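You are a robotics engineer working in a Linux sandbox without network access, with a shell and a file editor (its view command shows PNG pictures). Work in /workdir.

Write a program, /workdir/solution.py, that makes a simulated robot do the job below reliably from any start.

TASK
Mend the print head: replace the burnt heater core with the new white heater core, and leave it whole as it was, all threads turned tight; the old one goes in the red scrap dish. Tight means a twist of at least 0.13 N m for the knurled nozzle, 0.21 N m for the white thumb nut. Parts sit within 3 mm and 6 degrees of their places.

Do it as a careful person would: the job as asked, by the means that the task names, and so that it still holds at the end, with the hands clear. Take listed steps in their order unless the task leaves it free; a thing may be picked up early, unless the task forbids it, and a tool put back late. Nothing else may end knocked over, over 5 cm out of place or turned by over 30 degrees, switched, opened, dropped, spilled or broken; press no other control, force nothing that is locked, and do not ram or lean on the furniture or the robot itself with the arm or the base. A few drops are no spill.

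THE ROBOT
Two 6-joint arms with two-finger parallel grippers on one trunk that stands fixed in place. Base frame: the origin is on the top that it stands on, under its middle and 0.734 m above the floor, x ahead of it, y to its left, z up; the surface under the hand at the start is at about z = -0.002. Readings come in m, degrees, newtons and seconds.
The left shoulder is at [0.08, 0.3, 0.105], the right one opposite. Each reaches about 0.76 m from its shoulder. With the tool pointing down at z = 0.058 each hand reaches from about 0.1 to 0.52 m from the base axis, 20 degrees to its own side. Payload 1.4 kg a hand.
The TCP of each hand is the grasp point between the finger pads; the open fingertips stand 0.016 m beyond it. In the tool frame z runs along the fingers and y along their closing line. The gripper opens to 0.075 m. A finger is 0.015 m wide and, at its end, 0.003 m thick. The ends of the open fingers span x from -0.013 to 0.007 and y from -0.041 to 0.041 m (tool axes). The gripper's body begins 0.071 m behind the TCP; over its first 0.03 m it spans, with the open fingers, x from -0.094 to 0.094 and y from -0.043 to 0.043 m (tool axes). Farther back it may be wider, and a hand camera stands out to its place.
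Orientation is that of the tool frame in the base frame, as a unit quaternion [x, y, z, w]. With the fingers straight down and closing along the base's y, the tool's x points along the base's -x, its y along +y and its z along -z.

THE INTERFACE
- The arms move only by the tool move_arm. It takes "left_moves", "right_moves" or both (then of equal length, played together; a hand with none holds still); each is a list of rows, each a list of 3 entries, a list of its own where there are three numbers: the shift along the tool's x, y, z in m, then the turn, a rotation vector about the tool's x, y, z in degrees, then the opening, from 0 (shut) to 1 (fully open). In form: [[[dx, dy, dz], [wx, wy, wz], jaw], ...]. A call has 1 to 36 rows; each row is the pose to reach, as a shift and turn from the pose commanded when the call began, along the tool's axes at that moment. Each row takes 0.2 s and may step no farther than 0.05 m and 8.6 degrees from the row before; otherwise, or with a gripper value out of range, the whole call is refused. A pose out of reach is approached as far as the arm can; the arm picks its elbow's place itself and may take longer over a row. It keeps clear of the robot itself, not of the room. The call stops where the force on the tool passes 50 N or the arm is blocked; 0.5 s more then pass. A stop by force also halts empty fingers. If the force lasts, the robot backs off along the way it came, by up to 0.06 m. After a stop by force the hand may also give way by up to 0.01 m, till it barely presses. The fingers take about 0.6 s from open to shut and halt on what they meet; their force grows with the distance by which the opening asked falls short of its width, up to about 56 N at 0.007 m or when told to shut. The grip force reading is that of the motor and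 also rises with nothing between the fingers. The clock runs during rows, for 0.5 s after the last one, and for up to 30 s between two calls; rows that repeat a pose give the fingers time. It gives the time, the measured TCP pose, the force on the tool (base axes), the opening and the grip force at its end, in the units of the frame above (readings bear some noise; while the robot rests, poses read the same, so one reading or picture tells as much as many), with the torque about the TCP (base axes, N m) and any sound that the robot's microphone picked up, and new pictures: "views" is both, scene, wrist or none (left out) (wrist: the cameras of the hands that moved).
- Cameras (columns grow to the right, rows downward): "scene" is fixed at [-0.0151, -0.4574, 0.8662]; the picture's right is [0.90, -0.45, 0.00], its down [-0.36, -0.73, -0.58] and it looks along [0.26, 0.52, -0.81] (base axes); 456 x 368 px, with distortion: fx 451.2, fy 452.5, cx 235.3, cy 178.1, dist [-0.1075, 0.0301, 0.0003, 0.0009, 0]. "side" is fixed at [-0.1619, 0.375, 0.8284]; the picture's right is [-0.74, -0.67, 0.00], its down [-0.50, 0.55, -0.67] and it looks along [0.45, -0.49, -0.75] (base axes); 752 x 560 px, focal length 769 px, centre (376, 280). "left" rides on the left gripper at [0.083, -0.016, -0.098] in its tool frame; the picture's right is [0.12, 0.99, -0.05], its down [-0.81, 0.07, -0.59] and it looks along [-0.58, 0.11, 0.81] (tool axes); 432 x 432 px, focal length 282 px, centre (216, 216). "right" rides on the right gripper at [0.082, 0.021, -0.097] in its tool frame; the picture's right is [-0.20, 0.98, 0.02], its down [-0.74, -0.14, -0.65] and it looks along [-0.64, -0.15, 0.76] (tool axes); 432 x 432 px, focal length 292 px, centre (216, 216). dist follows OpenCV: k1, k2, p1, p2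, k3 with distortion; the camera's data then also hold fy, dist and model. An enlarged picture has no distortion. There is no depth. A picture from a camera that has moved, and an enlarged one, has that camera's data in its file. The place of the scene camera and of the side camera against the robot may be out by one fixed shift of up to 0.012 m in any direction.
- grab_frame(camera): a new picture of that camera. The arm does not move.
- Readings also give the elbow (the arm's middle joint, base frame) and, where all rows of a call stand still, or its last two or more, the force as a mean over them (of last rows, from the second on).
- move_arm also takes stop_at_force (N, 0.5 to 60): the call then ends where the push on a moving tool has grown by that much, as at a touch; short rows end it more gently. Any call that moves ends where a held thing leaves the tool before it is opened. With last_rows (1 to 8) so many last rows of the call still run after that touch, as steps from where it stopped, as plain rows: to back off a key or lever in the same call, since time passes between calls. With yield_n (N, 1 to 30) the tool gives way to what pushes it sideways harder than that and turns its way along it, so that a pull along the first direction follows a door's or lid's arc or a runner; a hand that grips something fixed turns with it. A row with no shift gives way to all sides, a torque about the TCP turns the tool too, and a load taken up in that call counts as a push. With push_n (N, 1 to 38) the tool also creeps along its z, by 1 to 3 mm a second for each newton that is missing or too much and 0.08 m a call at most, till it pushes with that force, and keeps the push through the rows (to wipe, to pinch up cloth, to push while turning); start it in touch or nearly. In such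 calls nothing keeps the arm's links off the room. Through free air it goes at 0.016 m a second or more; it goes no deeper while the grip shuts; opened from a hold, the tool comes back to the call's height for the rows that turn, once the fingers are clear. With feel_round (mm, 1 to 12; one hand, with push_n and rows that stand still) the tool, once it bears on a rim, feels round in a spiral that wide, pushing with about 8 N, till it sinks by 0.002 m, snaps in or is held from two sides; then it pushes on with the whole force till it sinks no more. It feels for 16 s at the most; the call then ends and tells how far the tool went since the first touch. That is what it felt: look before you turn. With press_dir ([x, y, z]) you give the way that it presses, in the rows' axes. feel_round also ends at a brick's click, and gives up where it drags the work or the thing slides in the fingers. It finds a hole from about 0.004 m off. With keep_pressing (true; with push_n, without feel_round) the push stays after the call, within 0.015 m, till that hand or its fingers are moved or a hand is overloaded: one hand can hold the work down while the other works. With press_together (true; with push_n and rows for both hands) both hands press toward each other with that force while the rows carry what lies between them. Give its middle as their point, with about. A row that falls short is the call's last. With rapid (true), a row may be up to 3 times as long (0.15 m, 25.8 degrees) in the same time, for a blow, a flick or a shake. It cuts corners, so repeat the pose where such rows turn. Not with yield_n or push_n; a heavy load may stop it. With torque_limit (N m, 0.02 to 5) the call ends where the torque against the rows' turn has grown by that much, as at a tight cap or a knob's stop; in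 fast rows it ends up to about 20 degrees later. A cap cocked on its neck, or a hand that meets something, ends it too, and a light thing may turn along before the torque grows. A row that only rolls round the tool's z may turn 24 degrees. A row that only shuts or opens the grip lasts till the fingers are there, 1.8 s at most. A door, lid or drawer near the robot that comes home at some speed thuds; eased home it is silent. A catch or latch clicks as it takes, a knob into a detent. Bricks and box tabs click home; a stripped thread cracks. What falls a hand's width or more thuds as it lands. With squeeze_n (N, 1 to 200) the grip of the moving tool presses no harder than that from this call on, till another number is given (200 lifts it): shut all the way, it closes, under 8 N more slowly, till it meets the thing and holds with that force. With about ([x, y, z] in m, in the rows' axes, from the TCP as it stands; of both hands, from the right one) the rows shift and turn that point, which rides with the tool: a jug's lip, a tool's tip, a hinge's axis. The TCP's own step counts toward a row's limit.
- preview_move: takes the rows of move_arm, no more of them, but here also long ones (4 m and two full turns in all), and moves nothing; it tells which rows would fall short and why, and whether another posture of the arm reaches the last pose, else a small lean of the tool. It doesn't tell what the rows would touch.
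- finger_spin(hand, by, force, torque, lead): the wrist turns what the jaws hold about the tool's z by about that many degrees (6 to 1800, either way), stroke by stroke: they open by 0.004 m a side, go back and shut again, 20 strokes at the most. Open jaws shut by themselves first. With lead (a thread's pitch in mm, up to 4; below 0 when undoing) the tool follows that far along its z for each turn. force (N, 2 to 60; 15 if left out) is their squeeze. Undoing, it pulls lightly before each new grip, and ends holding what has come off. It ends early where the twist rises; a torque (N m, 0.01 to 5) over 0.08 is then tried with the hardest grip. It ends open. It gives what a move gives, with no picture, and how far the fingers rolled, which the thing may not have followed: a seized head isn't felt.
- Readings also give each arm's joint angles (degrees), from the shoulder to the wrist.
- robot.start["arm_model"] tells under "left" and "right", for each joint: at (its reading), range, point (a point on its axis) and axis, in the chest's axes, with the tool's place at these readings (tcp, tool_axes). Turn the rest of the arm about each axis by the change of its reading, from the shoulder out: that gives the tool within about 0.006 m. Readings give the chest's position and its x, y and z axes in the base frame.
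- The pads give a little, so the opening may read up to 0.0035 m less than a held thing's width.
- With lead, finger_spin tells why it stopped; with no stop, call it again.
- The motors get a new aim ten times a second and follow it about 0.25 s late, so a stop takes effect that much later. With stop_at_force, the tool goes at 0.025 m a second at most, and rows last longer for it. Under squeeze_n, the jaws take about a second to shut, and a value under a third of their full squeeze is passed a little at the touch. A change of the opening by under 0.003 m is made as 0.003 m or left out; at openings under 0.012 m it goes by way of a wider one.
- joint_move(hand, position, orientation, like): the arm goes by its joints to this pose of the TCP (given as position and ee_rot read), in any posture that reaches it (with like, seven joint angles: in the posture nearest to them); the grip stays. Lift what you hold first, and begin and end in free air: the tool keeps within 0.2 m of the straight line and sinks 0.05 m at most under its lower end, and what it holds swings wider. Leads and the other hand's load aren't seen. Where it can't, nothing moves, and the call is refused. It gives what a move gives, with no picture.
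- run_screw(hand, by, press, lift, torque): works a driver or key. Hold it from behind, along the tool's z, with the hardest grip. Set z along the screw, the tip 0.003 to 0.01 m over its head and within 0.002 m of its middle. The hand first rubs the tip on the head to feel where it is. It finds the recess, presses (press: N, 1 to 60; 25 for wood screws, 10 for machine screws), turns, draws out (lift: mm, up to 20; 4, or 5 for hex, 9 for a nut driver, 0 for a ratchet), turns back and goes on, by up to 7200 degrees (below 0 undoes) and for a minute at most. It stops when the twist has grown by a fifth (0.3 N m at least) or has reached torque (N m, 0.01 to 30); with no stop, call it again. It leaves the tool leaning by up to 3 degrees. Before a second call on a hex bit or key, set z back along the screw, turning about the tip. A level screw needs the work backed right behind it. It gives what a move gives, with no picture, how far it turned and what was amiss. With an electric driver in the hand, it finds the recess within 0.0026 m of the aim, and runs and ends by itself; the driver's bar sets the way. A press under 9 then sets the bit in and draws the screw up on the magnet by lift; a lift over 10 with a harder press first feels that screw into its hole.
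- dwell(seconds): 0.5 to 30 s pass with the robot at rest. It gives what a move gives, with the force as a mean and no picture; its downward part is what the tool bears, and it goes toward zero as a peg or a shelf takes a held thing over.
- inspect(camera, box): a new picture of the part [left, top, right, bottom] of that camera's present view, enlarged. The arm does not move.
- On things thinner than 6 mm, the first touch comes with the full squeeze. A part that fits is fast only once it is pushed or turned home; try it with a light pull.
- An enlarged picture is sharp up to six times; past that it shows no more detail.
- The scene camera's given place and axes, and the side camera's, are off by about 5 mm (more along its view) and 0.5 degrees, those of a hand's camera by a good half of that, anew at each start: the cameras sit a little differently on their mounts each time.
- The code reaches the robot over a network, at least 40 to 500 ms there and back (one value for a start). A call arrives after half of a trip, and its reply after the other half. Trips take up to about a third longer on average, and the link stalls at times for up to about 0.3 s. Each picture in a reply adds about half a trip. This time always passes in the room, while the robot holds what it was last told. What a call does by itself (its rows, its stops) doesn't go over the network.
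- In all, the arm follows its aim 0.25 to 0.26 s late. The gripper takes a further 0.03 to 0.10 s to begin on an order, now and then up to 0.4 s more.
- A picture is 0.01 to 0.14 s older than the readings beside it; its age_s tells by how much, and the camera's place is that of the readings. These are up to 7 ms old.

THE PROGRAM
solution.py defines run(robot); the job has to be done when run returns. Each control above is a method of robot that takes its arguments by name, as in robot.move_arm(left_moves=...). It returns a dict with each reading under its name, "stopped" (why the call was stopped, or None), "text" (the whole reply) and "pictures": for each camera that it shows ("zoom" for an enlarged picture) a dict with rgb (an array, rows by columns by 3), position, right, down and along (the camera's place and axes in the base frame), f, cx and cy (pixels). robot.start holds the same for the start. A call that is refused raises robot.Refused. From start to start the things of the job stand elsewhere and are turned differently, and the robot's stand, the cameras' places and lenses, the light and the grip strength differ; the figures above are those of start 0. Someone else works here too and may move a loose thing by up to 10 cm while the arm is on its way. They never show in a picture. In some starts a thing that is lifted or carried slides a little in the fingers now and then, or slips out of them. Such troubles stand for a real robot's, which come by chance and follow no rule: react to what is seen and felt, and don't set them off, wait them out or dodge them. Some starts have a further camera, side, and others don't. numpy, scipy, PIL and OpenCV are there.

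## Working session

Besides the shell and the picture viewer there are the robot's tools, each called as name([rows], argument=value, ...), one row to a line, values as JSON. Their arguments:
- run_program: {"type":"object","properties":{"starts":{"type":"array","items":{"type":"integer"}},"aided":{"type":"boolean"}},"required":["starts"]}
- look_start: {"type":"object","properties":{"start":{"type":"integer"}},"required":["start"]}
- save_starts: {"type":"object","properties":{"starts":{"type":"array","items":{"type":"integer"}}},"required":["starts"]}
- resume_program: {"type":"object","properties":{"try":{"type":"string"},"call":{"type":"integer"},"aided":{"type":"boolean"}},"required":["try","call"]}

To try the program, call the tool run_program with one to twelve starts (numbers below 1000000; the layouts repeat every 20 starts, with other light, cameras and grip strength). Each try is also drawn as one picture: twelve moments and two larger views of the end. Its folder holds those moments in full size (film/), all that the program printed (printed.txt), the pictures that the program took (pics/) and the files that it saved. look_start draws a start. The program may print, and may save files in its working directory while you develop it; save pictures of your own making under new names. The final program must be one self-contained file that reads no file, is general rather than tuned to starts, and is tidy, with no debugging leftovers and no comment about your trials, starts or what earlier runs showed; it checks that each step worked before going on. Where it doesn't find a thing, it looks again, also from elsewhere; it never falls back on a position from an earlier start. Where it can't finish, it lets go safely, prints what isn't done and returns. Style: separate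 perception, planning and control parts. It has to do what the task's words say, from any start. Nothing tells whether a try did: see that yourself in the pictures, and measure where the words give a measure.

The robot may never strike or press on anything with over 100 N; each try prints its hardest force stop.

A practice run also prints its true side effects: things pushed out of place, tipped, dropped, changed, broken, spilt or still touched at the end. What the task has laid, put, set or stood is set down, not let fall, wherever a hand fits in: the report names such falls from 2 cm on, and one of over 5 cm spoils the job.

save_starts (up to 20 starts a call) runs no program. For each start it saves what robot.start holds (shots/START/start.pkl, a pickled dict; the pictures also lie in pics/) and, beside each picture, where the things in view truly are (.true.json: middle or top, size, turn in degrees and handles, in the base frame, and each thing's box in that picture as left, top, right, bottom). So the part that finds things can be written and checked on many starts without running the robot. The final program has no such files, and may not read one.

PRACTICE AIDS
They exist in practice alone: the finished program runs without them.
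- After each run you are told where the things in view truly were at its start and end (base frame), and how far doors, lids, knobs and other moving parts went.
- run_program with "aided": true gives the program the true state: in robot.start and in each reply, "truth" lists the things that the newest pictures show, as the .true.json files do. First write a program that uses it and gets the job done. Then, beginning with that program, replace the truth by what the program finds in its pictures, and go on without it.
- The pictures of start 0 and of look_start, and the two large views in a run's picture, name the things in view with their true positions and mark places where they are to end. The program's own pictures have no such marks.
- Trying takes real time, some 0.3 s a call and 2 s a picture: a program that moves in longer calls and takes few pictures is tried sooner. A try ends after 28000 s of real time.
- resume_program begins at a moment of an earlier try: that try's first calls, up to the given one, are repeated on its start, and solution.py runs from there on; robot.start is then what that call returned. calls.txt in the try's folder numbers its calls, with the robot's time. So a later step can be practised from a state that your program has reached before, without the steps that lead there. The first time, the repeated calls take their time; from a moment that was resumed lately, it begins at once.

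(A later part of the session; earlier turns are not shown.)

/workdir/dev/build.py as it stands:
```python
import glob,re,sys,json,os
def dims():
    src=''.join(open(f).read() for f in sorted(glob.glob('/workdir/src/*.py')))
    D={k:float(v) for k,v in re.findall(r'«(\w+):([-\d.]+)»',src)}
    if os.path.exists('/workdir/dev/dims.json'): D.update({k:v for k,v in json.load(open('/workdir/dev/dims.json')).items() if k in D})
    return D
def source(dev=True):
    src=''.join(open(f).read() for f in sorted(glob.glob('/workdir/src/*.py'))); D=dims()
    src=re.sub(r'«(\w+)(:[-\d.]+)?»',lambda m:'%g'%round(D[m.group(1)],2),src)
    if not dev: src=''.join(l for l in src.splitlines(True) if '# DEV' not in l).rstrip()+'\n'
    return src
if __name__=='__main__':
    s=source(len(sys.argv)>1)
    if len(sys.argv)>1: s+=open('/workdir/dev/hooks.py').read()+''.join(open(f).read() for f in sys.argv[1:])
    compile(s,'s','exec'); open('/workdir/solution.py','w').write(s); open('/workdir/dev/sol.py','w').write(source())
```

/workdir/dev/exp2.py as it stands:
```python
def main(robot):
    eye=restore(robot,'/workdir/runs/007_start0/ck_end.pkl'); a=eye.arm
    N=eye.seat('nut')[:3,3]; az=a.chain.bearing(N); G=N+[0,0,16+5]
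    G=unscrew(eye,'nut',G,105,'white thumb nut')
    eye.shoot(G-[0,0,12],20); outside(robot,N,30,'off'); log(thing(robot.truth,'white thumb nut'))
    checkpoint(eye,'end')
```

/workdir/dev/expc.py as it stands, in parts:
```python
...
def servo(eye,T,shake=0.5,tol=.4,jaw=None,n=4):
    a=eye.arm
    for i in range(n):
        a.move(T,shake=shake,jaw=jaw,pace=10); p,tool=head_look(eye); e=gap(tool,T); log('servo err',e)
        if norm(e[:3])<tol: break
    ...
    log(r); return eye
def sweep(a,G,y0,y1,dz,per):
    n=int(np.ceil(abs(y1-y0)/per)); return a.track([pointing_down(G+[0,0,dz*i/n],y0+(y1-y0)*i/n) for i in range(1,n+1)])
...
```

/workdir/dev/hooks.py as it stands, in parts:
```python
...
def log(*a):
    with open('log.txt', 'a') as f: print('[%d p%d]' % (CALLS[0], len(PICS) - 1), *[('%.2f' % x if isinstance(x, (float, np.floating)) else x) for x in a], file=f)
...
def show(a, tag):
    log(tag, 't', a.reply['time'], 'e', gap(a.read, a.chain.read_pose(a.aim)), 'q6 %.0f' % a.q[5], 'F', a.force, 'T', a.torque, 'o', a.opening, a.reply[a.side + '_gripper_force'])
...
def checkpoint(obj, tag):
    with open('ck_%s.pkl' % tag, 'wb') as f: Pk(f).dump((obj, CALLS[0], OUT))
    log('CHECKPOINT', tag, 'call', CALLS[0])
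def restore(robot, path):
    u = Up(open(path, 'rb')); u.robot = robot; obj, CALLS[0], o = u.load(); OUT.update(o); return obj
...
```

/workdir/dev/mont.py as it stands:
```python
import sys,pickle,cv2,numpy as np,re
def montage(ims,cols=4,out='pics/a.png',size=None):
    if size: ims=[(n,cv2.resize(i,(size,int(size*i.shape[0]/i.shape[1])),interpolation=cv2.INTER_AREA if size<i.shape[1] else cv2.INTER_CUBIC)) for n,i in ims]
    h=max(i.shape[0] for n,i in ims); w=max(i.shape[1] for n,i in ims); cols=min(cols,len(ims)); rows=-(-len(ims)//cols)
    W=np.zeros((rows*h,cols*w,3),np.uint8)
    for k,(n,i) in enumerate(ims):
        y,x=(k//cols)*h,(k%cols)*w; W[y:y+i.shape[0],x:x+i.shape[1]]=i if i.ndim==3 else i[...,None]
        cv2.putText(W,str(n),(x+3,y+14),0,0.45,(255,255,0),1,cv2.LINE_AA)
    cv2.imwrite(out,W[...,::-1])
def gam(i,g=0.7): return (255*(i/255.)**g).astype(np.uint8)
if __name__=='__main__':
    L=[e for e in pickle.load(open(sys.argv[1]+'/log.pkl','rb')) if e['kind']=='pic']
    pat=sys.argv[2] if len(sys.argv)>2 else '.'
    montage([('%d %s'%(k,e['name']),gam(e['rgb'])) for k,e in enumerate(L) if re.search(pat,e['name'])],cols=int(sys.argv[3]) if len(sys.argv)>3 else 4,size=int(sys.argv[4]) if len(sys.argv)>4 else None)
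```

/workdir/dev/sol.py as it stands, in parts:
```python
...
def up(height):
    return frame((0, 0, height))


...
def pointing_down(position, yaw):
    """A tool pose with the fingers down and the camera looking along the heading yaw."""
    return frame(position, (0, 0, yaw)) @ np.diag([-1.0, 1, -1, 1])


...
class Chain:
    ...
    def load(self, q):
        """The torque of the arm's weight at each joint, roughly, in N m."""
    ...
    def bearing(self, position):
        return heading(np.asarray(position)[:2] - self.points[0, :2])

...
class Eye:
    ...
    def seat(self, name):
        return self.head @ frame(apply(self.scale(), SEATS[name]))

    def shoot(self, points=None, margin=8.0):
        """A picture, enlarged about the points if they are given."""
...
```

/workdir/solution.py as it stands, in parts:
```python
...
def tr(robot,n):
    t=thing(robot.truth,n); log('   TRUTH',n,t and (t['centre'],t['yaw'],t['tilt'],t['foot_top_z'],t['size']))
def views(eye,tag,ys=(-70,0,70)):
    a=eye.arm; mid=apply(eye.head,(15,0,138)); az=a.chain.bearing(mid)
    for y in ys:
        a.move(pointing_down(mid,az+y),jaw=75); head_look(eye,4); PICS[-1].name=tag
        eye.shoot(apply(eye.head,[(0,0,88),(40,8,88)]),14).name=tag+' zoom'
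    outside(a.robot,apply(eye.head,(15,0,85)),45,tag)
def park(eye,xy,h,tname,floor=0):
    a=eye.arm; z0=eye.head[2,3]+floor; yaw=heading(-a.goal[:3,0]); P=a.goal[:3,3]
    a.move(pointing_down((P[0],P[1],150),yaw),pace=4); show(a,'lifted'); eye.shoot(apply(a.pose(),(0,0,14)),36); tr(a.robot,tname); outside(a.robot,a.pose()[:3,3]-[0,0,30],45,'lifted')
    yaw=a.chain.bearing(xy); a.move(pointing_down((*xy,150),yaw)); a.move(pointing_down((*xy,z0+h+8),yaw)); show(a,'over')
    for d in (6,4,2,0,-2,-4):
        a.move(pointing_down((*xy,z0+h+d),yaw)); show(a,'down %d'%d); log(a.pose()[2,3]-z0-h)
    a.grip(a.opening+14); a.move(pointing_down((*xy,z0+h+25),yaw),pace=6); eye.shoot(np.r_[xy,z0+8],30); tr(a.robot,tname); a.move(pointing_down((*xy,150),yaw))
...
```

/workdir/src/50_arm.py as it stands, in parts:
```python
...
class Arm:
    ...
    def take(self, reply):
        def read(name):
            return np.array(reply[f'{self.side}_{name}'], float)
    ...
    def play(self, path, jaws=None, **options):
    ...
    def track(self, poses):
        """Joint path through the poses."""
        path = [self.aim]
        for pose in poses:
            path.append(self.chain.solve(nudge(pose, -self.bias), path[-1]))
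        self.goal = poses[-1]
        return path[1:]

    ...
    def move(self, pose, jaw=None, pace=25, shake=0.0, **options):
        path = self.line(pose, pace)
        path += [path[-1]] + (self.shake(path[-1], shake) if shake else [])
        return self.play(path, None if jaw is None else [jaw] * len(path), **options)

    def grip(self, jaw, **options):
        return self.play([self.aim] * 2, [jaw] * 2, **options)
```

View /workdir/pics/a.png

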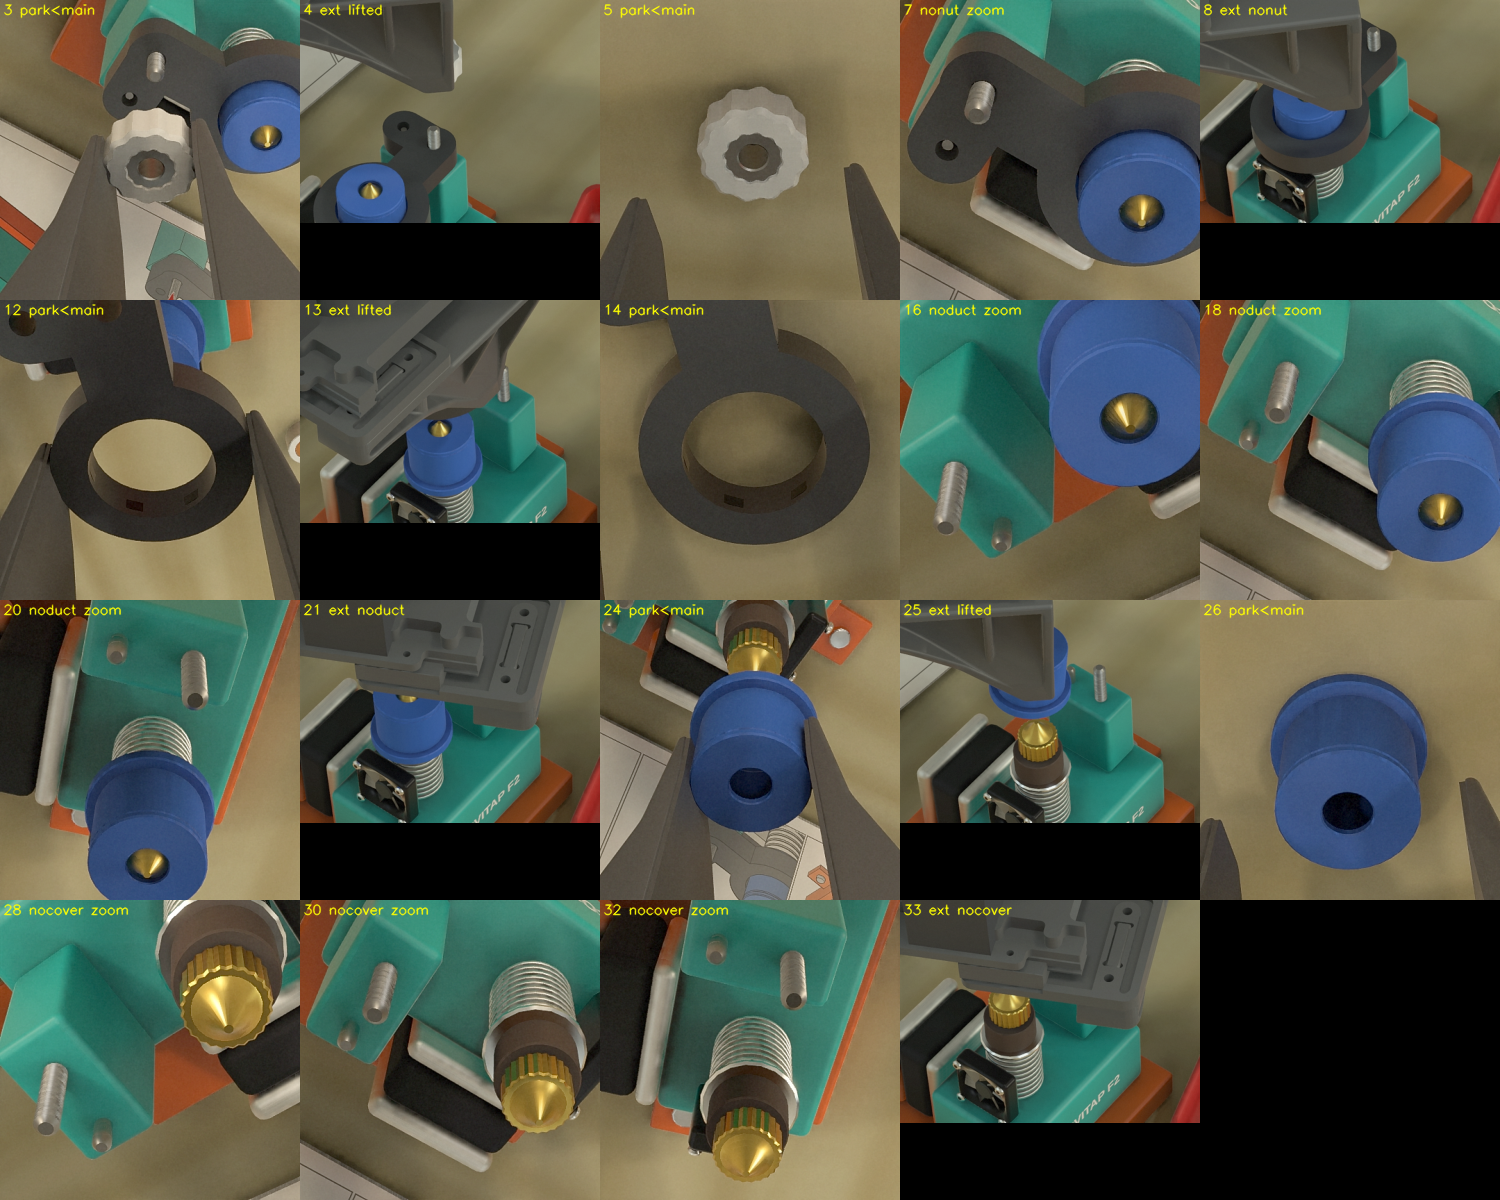

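```bash
cd /workdir && grep -a cal runs/007_start0/log.txt | cut -c1-200
python3 - <<'EOF'
s=open('/workdir/dev/exp3.py').read()
open('/workdir/dev/expc.py','a').write(s[:s.index('def main')]+'''
def unscrew(eye,G,span,tname,pitch=0.8,n=20,wide=30):
    a=eye.arm; robot=a.robot; az=a.chain.bearing(G); G=G.copy()
    a.move(pointing_down(G+[0,0,25],az-span),jaw=wide); servo(eye,pointing_down(G+[0,0,12],az-span),n=1); servo(eye,pointing_down(G,az-span),n=2)
    for k in range(n):
        dz=pitch*2*span/360
        a.grip(0,squeeze_n=40 if k==0 else 20); show(a,'grip')
        if k==0:
            for y in (2,4,6,9,12,16): a.move(pointing_down(G,az-span+y)); show(a,'t%d'%y)
        a.play(sweep(a,G,az-span+(16 if k==0 else 0),az+span,dz,15),rapid=True); G[2]+=dz; show(a,'turned'); z=a.read[2,3]
        a.play(a.track([pointing_down(G+[0,0,7],az+span)])*2); log('   pull',a.read[2,3]-z,a.force)
        if a.read[2,3]-z>2.5: return G
        q=a.track([pointing_down(G,az+span)])*2; P=q+a.track([pointing_down(G+[0,0,12],az+span)])+sweep(a,G+[0,0,12],az+span,az-span,0,24); P+=P[-1:]*2; P+=a.track([pointing_down(G+[0,0,d],az-span) for d in (6,0)]); a.play(P,[0]+[wide]*(len(P)-1),rapid=True); show(a,'back')
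        if k%3==0: eye.shoot(G-[0,0,12],20); tr(robot,tname)
''')
EOF
cat > dev/exp3.py <<'EOF'
def main(robot):
    eye=restore(robot,'/workdir/runs/011_start0/ck_nocover.pkl'); a=eye.arm
    N=eye.seat('nozzle')[:3,3]; az=a.chain.bearing(N); log(N)
    G=unscrew(eye,N+[0,0,18],105,'knurled nozzle')
    a.move(up(10)@a.goal,pace=3); a.move(pointing_down(a.goal[:3,3],az))
    park(eye,(310,-220),18-4,'knurled nozzle'); views(eye,'nonozzle'); checkpoint(eye,'nonozzle')
    C=eye.seat('old core')[:3,3]
    take(eye,C+[0,0,16+4],az,36,30); park(eye,(205,-106),20,'burnt heater core',3); views(eye,'nocore'); checkpoint(eye,'nocore')
EOF
python3 dev/build.py dev/expc.py dev/exp3.py
```

```text
[9 p4] cal [-1.65  0.42  0.69  1.57 -0.99  0.97] [-0.    0.01  0.19  0.69  0.54  0.  ] 100.66 98.19 [285.88 -15.88  -4.68]
[11 p5] cal [-1.35  0.27  1.14  1.27 -0.96  0.79] [0.   0.01 0.2  0.67 0.5  0.  ] 100.76 98.24 [284.11 -15.2   -5.9 ]
[13 p6] cal [-1.14  1.19  0.11  1.93 -0.94  1.52] [ 0.   -0.02  0.17  0.72  0.77 -0.  ] 100.81 98.74 [284.02 -12.65  -4.61]
[15 p7] cal [-0.94  0.99 -0.    2.25 -0.88  1.66] [ 0.   -0.02  0.17  0.76  1.   -0.  ] 101.04 99.06 [282.42 -12.63  -3.53]
[17 p8] cal [-0.78  0.88 -0.01  2.54 -0.86  1.64] [ 0.   -0.03  0.16  0.69  1.02 -0.  ] 101.20 99.16 [280.92 -12.81  -2.37]
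[17 p8] CHECKPOINT survey call 17
[31 p16] CHECKPOINT nut call 31
[66 p22] CHECKPOINT end call 66
```

resume_program(try="011_start0", call=212, aided=true)

```text
start 0: the program ran to its end; ended at 457 s after 15 calls; force stops 0; side effects: ph nozzle is still touched; ph nozzle was turned back after it was tightened; picture: runs/012_start0/film.png
truly, at the start (base frame, m): white heater core middle [0.224, 0.083, 0.004], turned 162.0 degrees; black fan duct middle [0.293, -0.03, 0.085], turned -84.0 degrees; knurled nozzle middle [0.291, -0.017, 0.095], turned -168.0 degrees; silicone cover middle [0.291, -0.017, 0.088], turned -84.0 degrees; white thumb nut middle [0.295, -0.058, 0.097], turned 180.0 degrees; red scrap dish top [0.216, -0.106, 0.002], turned 23.0 degrees; fan bracket middle [0.341, 0.295, 0.007], turned -15.0 degrees; yellow thumb nut middle [0.251, 0.264, 0.004], turned -116.0 degrees; yellow thumb nut middle [0.25, 0.361, 0.004], turned -100.0 degrees; control board leaflet middle [0.554, 0.507, 0.141], turned -84.0 degrees; blue heat sink middle [0.203, 0.44, 0.011], turned -63.0 degrees; red scrap dish middle [0.216, -0.106, 0.01], turned 23.0 degrees; print head leaflet middle [0.513, 0.003, 0.141], turned -87.0 degrees; heat sink strip middle [0.166, 0.507, 0.001], turned -63.0 degrees; stepper driver middle [0.365, 0.614, 0.003], turned -84.0 degrees; stepper driver middle [0.311, 0.616, 0.003], turned -119.0 degrees
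truly, at the end (base frame, m): white heater core middle [0.224, 0.083, 0.004], turned 162.0 degrees; black fan duct middle [0.305, -0.302, 0.003], turned -178.0 degrees; knurled nozzle middle [0.291, -0.017, 0.096], turned 41.0 degrees; silicone cover middle [0.271, -0.374, 0.011], turned -152.0 degrees; white thumb nut middle [0.265, -0.232, 0.004], turned 122.0 degrees; burnt heater core middle [0.291, -0.017, 0.081], turned -84.0 degrees; red scrap dish top [0.216, -0.106, 0.002], turned 23.0 degrees; fan bracket middle [0.341, 0.295, 0.007], turned -15.0 degrees; red scrap dish middle [0.216, -0.106, 0.01], turned 23.0 degrees; yellow thumb nut middle [0.251, 0.264, 0.004], turned -116.0 degrees; yellow thumb nut middle [0.25, 0.361, 0.004], turned -100.0 degrees; print head leaflet middle [0.513, 0.003, 0.141], turned -87.0 degrees; control board leaflet middle [0.554, 0.507, 0.141], turned -84.0 degrees; blue heat sink middle [0.203, 0.44, 0.011], turned -63.0 degrees; heat sink strip middle [0.166, 0.507, 0.001], turned -63.0 degrees; stepper driver middle [0.365, 0.614, 0.003], turned -84.0 degrees
le "solution.py", line 568, in play
    self.take(self.robot.move_arm(**{f'{self.side}_moves': rows}, **options))
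              ~~~~~~~~~~~~~~~~~~~^^^^^^^^^^^^^^^^^^^^^^^^^^^^^^^^^^^^^^^^^^^
  File "solution.py", line 613, in call
    CALLS[0] += 1; d = getattr(s.r, n)(**kw); s.truth = d.get('truth')
                       ~~~~~~~~~~~~~~~^^^^^^
           ~~~~~~~~~~~~^^
Refused: row 15 steps farther than a row can; nothing moved
```

```bash
cd /workdir && python3 - <<'EOF'
s=open('/workdir/dev/expc.py').read()
i=s.index('def sweep'); j=s.index('def tr(')
s=s[:i]+'''def sweep(G,y0,y1,dz,per):
    n=int(np.ceil(abs(y1-y0)/per)); return [pointing_down(G+[0,0,dz*i/n],y0+(y1-y0)*i/n) for i in range(1,n+1)]
def back(a,G,y0,y1,wide):
    P=[pointing_down(G,y0)]*2+[pointing_down(G+[0,0,12],y0)]+sweep(G+[0,0,12],y0,y1,0,24); P+=P[-1:]*2+[pointing_down(G+[0,0,d],y1) for d in (6,0)]; a.play(a.track(P),[0]+[wide]*(len(P)-1),rapid=True); show(a,'back')
'''+s[j:]
s=s.replace("a.play(sweep(a,G,az-span+(16 if k==0 else 0),az+span,dz,15),rapid=True)","a.play(a.track(sweep(G,az-span+(16 if k==0 else 0),az+span,dz,15)),rapid=True)")
i=s.index("        q=a.track([pointing_down(G,az+span)])*2"); j=s.index("        if k%3==0")
s=s[:i]+"        back(a,G,az+span,az-span,wide)\n"+s[j:]
open('/workdir/dev/expc.py','w').write(s)
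EOF
python3 dev/build.py dev/expc.py dev/exp3.py
```

```text
(no output)
```

resume_program(try="011_start0", call=212, aided=true)

```text
start 0: the program ran to its end; ended at 620 s after 100 calls; force stops 0; side effects: none; picture: runs/013_start0/film.png
truly, at the start (base frame, m): white heater core middle [0.224, 0.083, 0.004], turned 162.0 degrees; black fan duct middle [0.293, -0.03, 0.085], turned -84.0 degrees; knurled nozzle middle [0.291, -0.017, 0.095], turned -168.0 degrees; silicone cover middle [0.291, -0.017, 0.088], turned -84.0 degrees; white thumb nut middle [0.295, -0.058, 0.097], turned 180.0 degrees; red scrap dish top [0.216, -0.106, 0.002], turned 23.0 degrees; fan bracket middle [0.341, 0.295, 0.007], turned -15.0 degrees; yellow thumb nut middle [0.251, 0.264, 0.004], turned -116.0 degrees; yellow thumb nut middle [0.25, 0.361, 0.004], turned -100.0 degrees; control board leaflet middle [0.554, 0.507, 0.141], turned -84.0 degrees; blue heat sink middle [0.203, 0.44, 0.011], turned -63.0 degrees; red scrap dish middle [0.216, -0.106, 0.01], turned 23.0 degrees; print head leaflet middle [0.513, 0.003, 0.141], turned -87.0 degrees; heat sink strip middle [0.166, 0.507, 0.001], turned -63.0 degrees; stepper driver middle [0.365, 0.614, 0.003], turned -84.0 degrees; stepper driver middle [0.311, 0.616, 0.003], turned -119.0 degrees
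truly, at the end (base frame, m): white heater core middle [0.224, 0.083, 0.004], turned 162.0 degrees; black fan duct middle [0.305, -0.302, 0.003], turned -178.0 degrees; knurled nozzle middle [0.327, -0.221, 0.006], turned 18.0 degrees; silicone cover middle [0.271, -0.374, 0.011], turned -152.0 degrees; white thumb nut middle [0.265, -0.232, 0.004], turned 122.0 degrees; burnt heater core middle [0.219, -0.109, 0.008], turned -81.0 degrees; red scrap dish top [0.216, -0.106, 0.002], turned 23.0 degrees; fan bracket middle [0.341, 0.295, 0.007], turned -15.0 degrees; red scrap dish middle [0.216, -0.106, 0.01], turned 23.0 degrees; yellow thumb nut middle [0.251, 0.264, 0.004], turned -116.0 degrees; yellow thumb nut middle [0.25, 0.361, 0.004], turned -100.0 degrees; print head leaflet middle [0.513, 0.003, 0.141], turned -87.0 degrees; control board leaflet middle [0.554, 0.507, 0.141], turned -84.0 degrees; blue heat sink middle [0.203, 0.44, 0.011], turned -63.0 degrees; heat sink strip middle [0.166, 0.507, 0.001], turned -63.0 degrees; stepper driver middle [0.365, 0.614, 0.003], turned -84.0 degrees
```

```bash
cd /workdir && cat runs/013_start0/log.txt | grep -v -E 'look|back|down [246]|\] [-0-9.]+$' | cut -c1-150; python3 dev/mont.py runs/013_start0 'park|ext|zoom|unscrew' 5 300
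```

```text
[212 p-1] [280.92 -12.81  84.89]
[215 p0] servo err [-0.68  0.04  0.82 -0.59  0.01  0.36]
[217 p1] servo err [ 0.75 -0.92  0.77 -0.17  0.07 -0.16]
[219 p2] servo err [ 0.17 -1.36 -0.51 -0.11 -0.01 -0.2 ]
[220 p2] grip t 447.40 e [-0.04 -0.47  0.32  0.15 -0.33 -0.17] q6 97 F [-0.11 -0.43 -0.22] T [-0.02  0.17  0.03] o 14.80 33.40
[221 p2] t2 t 448.80 e [ 0.5  -0.62  0.39  0.24 -0.2  -0.56] q6 95 F [-0.6 -0.5 -0.2] T [ 0.    0.13 -0.02] o 14.80 33.80
[222 p2] t4 t 450.20 e [ 0.18 -0.37  0.3  -0.05 -0.12 -0.36] q6 93 F [1.9 1.5 0.2] T [ 0.    0.04 -0.05] o 14.80 33.40
[223 p2] t6 t 451.50 e [ 0.56 -0.63  0.32 -0.01 -0.17 -0.71] q6 91 F [-1.   0.2 -0.2] T [-0.06  0.09 -0.04] o 14.80 33.60
[224 p2] t9 t 452.90 e [ 0.63 -0.66  0.29  0.17 -0.24 -0.88] q6 88 F [-1.  -1.9  0.6] T [-0.06  0.08 -0.03] o 14.80 33.90
[225 p2] t12 t 454.20 e [ 0.6  -0.6   0.35  0.16 -0.14 -0.57] q6 85 F [ 0.6 -0.4  0.9] T [-0.17  0.09  0.02] o 14.80 33.70
[226 p2] t16 t 455.60 e [ 0.46 -0.53  0.27  0.26 -0.14 -0.58] q6 81 F [-0.9 -0.5 -0.4] T [-0.17  0.12 -0.07] o 14.80 33.50
[227 p2] turned t 459.10 e [-0.16  0.1   0.87  0.06  0.17 -0.28] q6 -99 F [1.5 3.  0.8] T [ 0.06  0.11 -0.04] o 14.80 33.30
[228 p2]    pull 0.00 [-0.1 -1.7 -3.3]
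[230 p3]    TRUTH knurled nozzle ([0.291, -0.017, 0.096], 41.0, 0, [0.088, 0.104], [0.016, 0.016, 0.016])
[231 p3] grip t 467.90 e [-0.37  0.54  0.6  -0.01 -0.07  0.15] q6 96 F [-0.21  0.62  0.29] T [ 0.02 -0.02 -0.05] o 15.20 16.40
[232 p3] turned t 471.70 e [ 1.95 -0.49  1.6   0.05 -0.53 -0.19] q6 -100 F [2.1 3.7 2.5] T [-0.11  0.1  -0.06] o 15.20 16.90
[233 p3]    pull 0.00 [ 1.9  1.4 -3. ]
[235 p3] grip t 479.70 e [ 0.04  0.25  0.63  0.05 -0.22  0.15] q6 96 F [ 0.09  0.23 -0.01] T [ 0.03  0.02 -0.01] o 14.80 16.50
[236 p3] turned t 483.50 e [ 1.75 -0.48  1.43 -0.14 -0.36 -0.64] q6 -99 F [0.3 0.4 2.4] T [ 0.11  0.   -0.05] o 14.80 15.90
[237 p3]    pull 0.00 [-0.7 -2.5 -5.2]
[239 p3] grip t 491.70 e [-0.15  0.36  0.67  0.15 -0.26  0.05] q6 96 F [0.82 1.07 0.43] T [ 0.    0.   -0.04] o 14.80 16.50
[240 p3] turned t 495.50 e [ 1.16 -0.27  1.66  0.19 -0.43 -0.41] q6 -99 F [1.5 2.8 2.1] T [-0.07  0.1  -0.08] o 14.80 17.00
[241 p3]    pull -0.20 [-0.6 -1.1 -3.5]
[243 p4]    TRUTH knurled nozzle ([0.291, -0.017, 0.098], -52.0, 0, [0.09, 0.106], [0.016, 0.016, 0.016])
[244 p4] grip t 504.20 e [0.06 0.17 0.2  0.04 0.04 0.16] q6 96 F [-0.43  0.08  0.11] T [-0.06 -0.05 -0.03] o 15.20 16.70
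[245 p4] turned t 508.00 e [ 1.37 -0.36  1.2   0.21 -0.32 -0.29] q6 -100 F [2.  3.5 2.5] T [ 0.    0.09 -0.05] o 15.20 16.40
[246 p4]    pull 3.40 [ 0.5  0.3 -0.8]
[249 p4] lifted t 518.30 e [ 0.11  0.19 -1.78 -0.09  0.01 -0.01] q6 -2 F [3.  6.  3.4] T [-0.08  0.01 -0.06] o 15.20 16.00
[250 p5]    TRUTH knurled nozzle ([0.29, -0.016, 0.141], 53.0, 2, [0.133, 0.149], [0.016, 0.016, 0.016])
[253 p6] over t 525.00 e [ 0.63 -0.2   1.55  0.19 -0.51  0.1 ] q6 -2 F [1.  1.  0.9] T [-0.01  0.02  0.  ] o 15.20 16.70
[257 p6] down 0 t 530.40 e [ 0.51  0.16  2.15  0.17 -0.41  0.1 ] q6 -2 F [-0.8  0.8 -0.5] T [-0.03  0.01  0.  ] o 15.20 16.30
[258 p6] down -2 t 531.80 e [ 0.78  0.05  2.98  0.19 -0.53  0.1 ] q6 -2 F [-0.2  0.7  1.4] T [ 0.    0.   -0.03] o 15.20 16.40
[259 p6] down -4 t 533.10 e [ 0.85  0.04  5.    0.19 -0.53  0.1 ] q6 -2 F [0.3 0.  4.3] T [-0.01  0.    0.  ] o 15.20 16.80
[262 p7]    TRUTH knurled nozzle ([0.327, -0.221, 0.006], 18.0, 0, [-0.002, 0.014], [0.016, 0.016, 0.016])
[273 p14] CHECKPOINT nonozzle call 273
[276 p15] servo err [-0.18  0.48  0.49 -0.06 -0.46  0.35]
[278 p16] servo err [-0.23  0.17  1.53 -0.1  -0.14  0.28]
[280 p17] servo err [-0.52 -0.17  0.39 -0.04 -0.08  0.13]
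[281 p17] grip t 571.70 e [-0.78  0.06 -0.05 -0.1  -0.15  0.17] q6 -2 F [-0.93 -0.79 -0.09] T [0.03 0.01 0.  ] o 19.20 28.00
[282 p17] lift 2 t 573.00 e [-0.1  -0.02  0.3  -0.04 -0.08  0.12] q6 -2 F [-1.2 -1.7 -0.8] T [ 0.04 -0.03  0.  ] o 19.20 27.60
[283 p17] lift 4 t 574.40 e [-0.47  0.03 -0.29 -0.04 -0.08  0.12] q6 -2 F [ 0.5 -0.8 -1.4] T [ 0.04  0.01 -0.02] o 19.20 27.60
[284 p17] lift 7 t 576.00 e [ 0.08 -0.2   0.61 -0.04 -0.08  0.12] q6 -2 F [-0.2 -0.4 -2. ] T [ 0.   -0.03  0.  ] o 19.20 27.80
[285 p17] lift 10 t 577.50 e [-0.06  0.26  0.92  0.12 -0.13  0.12] q6 -2 F [-1.1 -0.6 -2.1] T [-0.01  0.    0.04] o 19.20 28.10
[286 p17] lift 15 t 579.30 e [-0.18  0.18  1.33  0.12 -0.13  0.12] q6 -2 F [-0.8 -1.2 -1.2] T [ 0.03 -0.05  0.01] o 19.20 27.70
[287 p17] lift 20 t 581.20 e [-0.59 -0.1   1.04  0.12 -0.13  0.12] q6 -2 F [-1.7 -1.2 -1.6] T [ 0.04 -0.01  0.02] o 19.20 28.00
[288 p17] lifted t 584.30 e [-0.13 -0.09 -0.21 -0.09 -0.14  0.03] q6 -1 F [4.6 6.  2.5] T [-0.03  0.02  0.02] o 19.20 28.00
[289 p18]    TRUTH burnt heater core ([0.29, -0.018, 0.137], -82.0, 2, [0.131, 0.143], [0.02, 0.02, 0.012])
[292 p19] over t 589.90 e [ 0.12  1.17 15.88  1.1  -1.12 -0.1 ] q6 -1 F [-4.  -1.2 10.3] T [ 0.67 -1.02  0.06] o 19.20 28.10
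[296 p19] down 0 t 595.40 e [ 0.33  1.26 22.78  1.23 -1.58 -0.27] q6 -1 F [-5.1 -3.1 14.3] T [ 0.94 -1.58  0.09] o 19.20 28.20
[297 p19] down -2 t 596.70 e [ 0.31  1.33 24.61  1.39 -1.63 -0.26] q6 -1 F [-6.1 -3.8 15.9] T [ 1.05 -1.57  0.06] o 19.20 27.20
[298 p19] down -4 t 598.00 e [ 0.49  1.61 26.24  1.44 -1.73 -0.26] q6 -1 F [-6.1 -4.8 17.2] T [ 1.1  -1.71  0.06] o 19.20 27.70
[301 p20]    TRUTH burnt heater core ([0.219, -0.109, 0.008], -81.0, 0, [0.002, 0.014], [0.02, 0.02, 0.012])
[312 p27] CHECKPOINT nocore call 312
[312 p27] real s 176.85 cpu 2.63
```

View /workdir/pics/a.png

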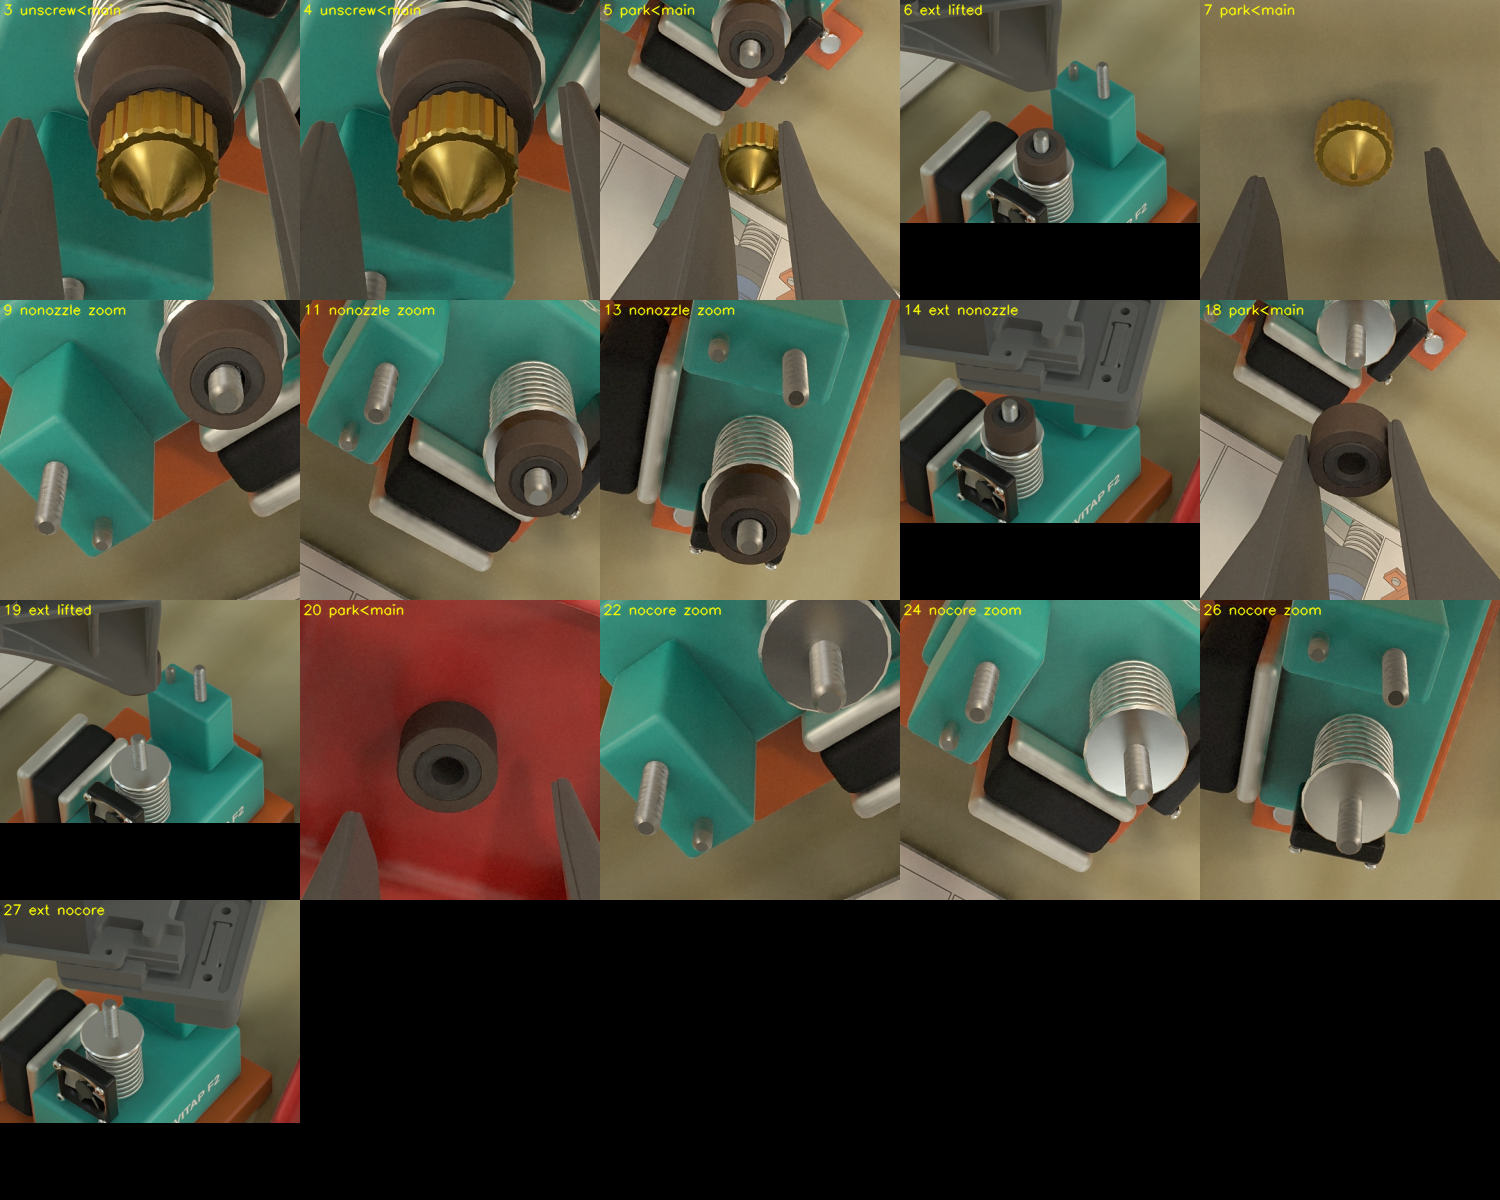

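```bash
cd /workdir
python3 - <<'EOF'
import pickle,sys
sys.path.insert(0,'dev')
from mont import *
A=pickle.load(open('runs/011_start0/log.pkl','rb')); B=pickle.load(open('runs/013_start0/log.pkl','rb'))
montage([('',gam(p['rgb'])) for p in (A[7],A[5],A[26],B[7],B[24],B[11])],3,size=500)
EOF
cat dev/bundle.py
```

```text
from vis0 import *
def bundle(blocks,G,SIG,D,DSIG,reaches,G0=None,D0=None,verbose=True):
    """blocks: dict(pic,bodies(D)->dict,poses(G)->dict,names,use,tag)"""
    G0=G0 or {k:np.zeros_like(v) for k,v in G.items()}; D0=D0 or dict(D)
    dn=list(DSIG); off={}; n=len(dn)
    for k in SIG: off[k]=n; n+=len(G[k])
    for reach in reaches:
        cache={}
        for b in blocks:
            if b['bodies'] not in cache:
                B=b['bodies'](D); V=np.vstack([S.V for k in B for S in B[k]]); dV=[]
                for nme in dn:
                    B2=b['bodies']({**D,nme:D[nme]+.01}); dV.append((np.vstack([S.V for k in B2 for S in B2[k]])-V)/.01)
                cache[b['bodies']]=(B,np.array(dV).reshape(len(dn),len(V),3),np.cumsum([0]+[len(S.V) for k in B for S in B[k]]))
        lin=[]
        for b in blocks:
            B,dV,st=cache[b['bodies']]; P=b['poses'](G); pic=b['pic']; items=[(S,P[k],k) for k in B for S in B[k]]
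            O=outline(pic,items); O['key']=np.array([it[2] for it in items])[O['k']]; O['w']=np.array([it[0].w for it in items])[O['k']]
            O['name']=np.array([it[0].name for it in items])[O['k']]
            O={k:v[np.isin(O['key'],b['use'])] for k,v in O.items()}; O=search(pic,O,reach); g=O['good']; o={k:v[g] for k,v in O.items()}
            grp=[(k,np.flatnonzero(o['key']==k)) for k in b['use']]
            def res(P,X):
                Y=np.empty_like(X)
                for k,i in grp: Y[...,i,:]=apply(P[k],X[...,i,:])
                return ((pic.proj(Y)-o['m'])*o['n']).sum(-1)
            r=res(P,o['X']); t=o['t'][:,None]
            dX=dV[:,st[o['k']]+o['i']]*(1-t)+dV[:,st[o['k']]+o['j']]*t
            J=list((res(P,o['X']+.01*dX)-r)/.01); idx=list(range(len(dn)))
            for k in b['names']:
                for i,e in enumerate(np.eye(len(G[k]))): J.append((res(b['poses']({**G,k:G[k]+1e-3*e}),o['X'])-r)/1e-3); idx.append(off[k]+i)
            lin.append((r,np.array(J).T,np.array(idx),o['w']*b.get('w',1))); b['O']=O
        x=np.r_[[D[k]-D0[k] for k in dn],np.concatenate([G[k]-G0[k] for k in SIG])]; sg=np.r_[[DSIG[k] for k in dn],np.concatenate([SIG[k] for k in SIG])]; dx=np.zeros(n)
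        for it in range(5):
            H=np.diag(1/sg**2); gr=x/sg**2; c=reach/3
            for r,J,idx,w in lin:
                W=0.3*w/(1+((r+J@dx[idx])/c)**2)**1.5; H[np.ix_(idx,idx)]+=J.T@(J*W[:,None]); gr[idx]+=J.T@(W*r)
            dx=-np.linalg.solve(H,gr)
        for i,k in enumerate(dn): D[k]+=dx[i]
        for k in SIG: G[k]=G[k]+dx[off[k]:off[k]+len(G[k])]
        for b,(r,J,idx,w) in zip(blocks,lin): b['O']['r']=np.full(len(b['O']['u']),99.); b['O']['r'][b['O']['good']]=r+J@dx[idx]
    allr=np.concatenate([b['O']['r'] for b in blocks]); sd=np.sqrt(np.diag(np.linalg.inv(H)))
    if verbose:
        print('inl',(abs(allr)<1).mean().round(3),'med',np.median(abs(allr)).round(3)); print(', '.join('%s=%.2f'%(k,D[k])+('' if sd[i]<.15 else '(?)') for i,k in enumerate(dn)))
def scale(v): return np.diag([1+v[0]/100,1+v[0]/100,1+v[1]/100,1])
def about(x,c): return frame(c)@frame(x[:3],x[3:6])@frame(-np.array(c))
def fr(x): return frame(x[:3],x[3:6])
def truth_head(run):
    S=pickle.load(open(run+'/log.pkl','rb'))[0]['start']; T={t['name']:t for t in S['truth'] if 'centre' in t}
    c=T['silicone cover']; z0=T['print head leaflet']['foot_top_z'][0]*1e3
    return frame((c['centre'][0]*1e3,c['centre'][1]*1e3,z0),(0,0,c['yaw'])),np.array([T['black fan duct']['size'][0]/.073,(T['white thumb nut']['foot_top_z'][1]*1e3-z0)/105])*100-100,S
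```

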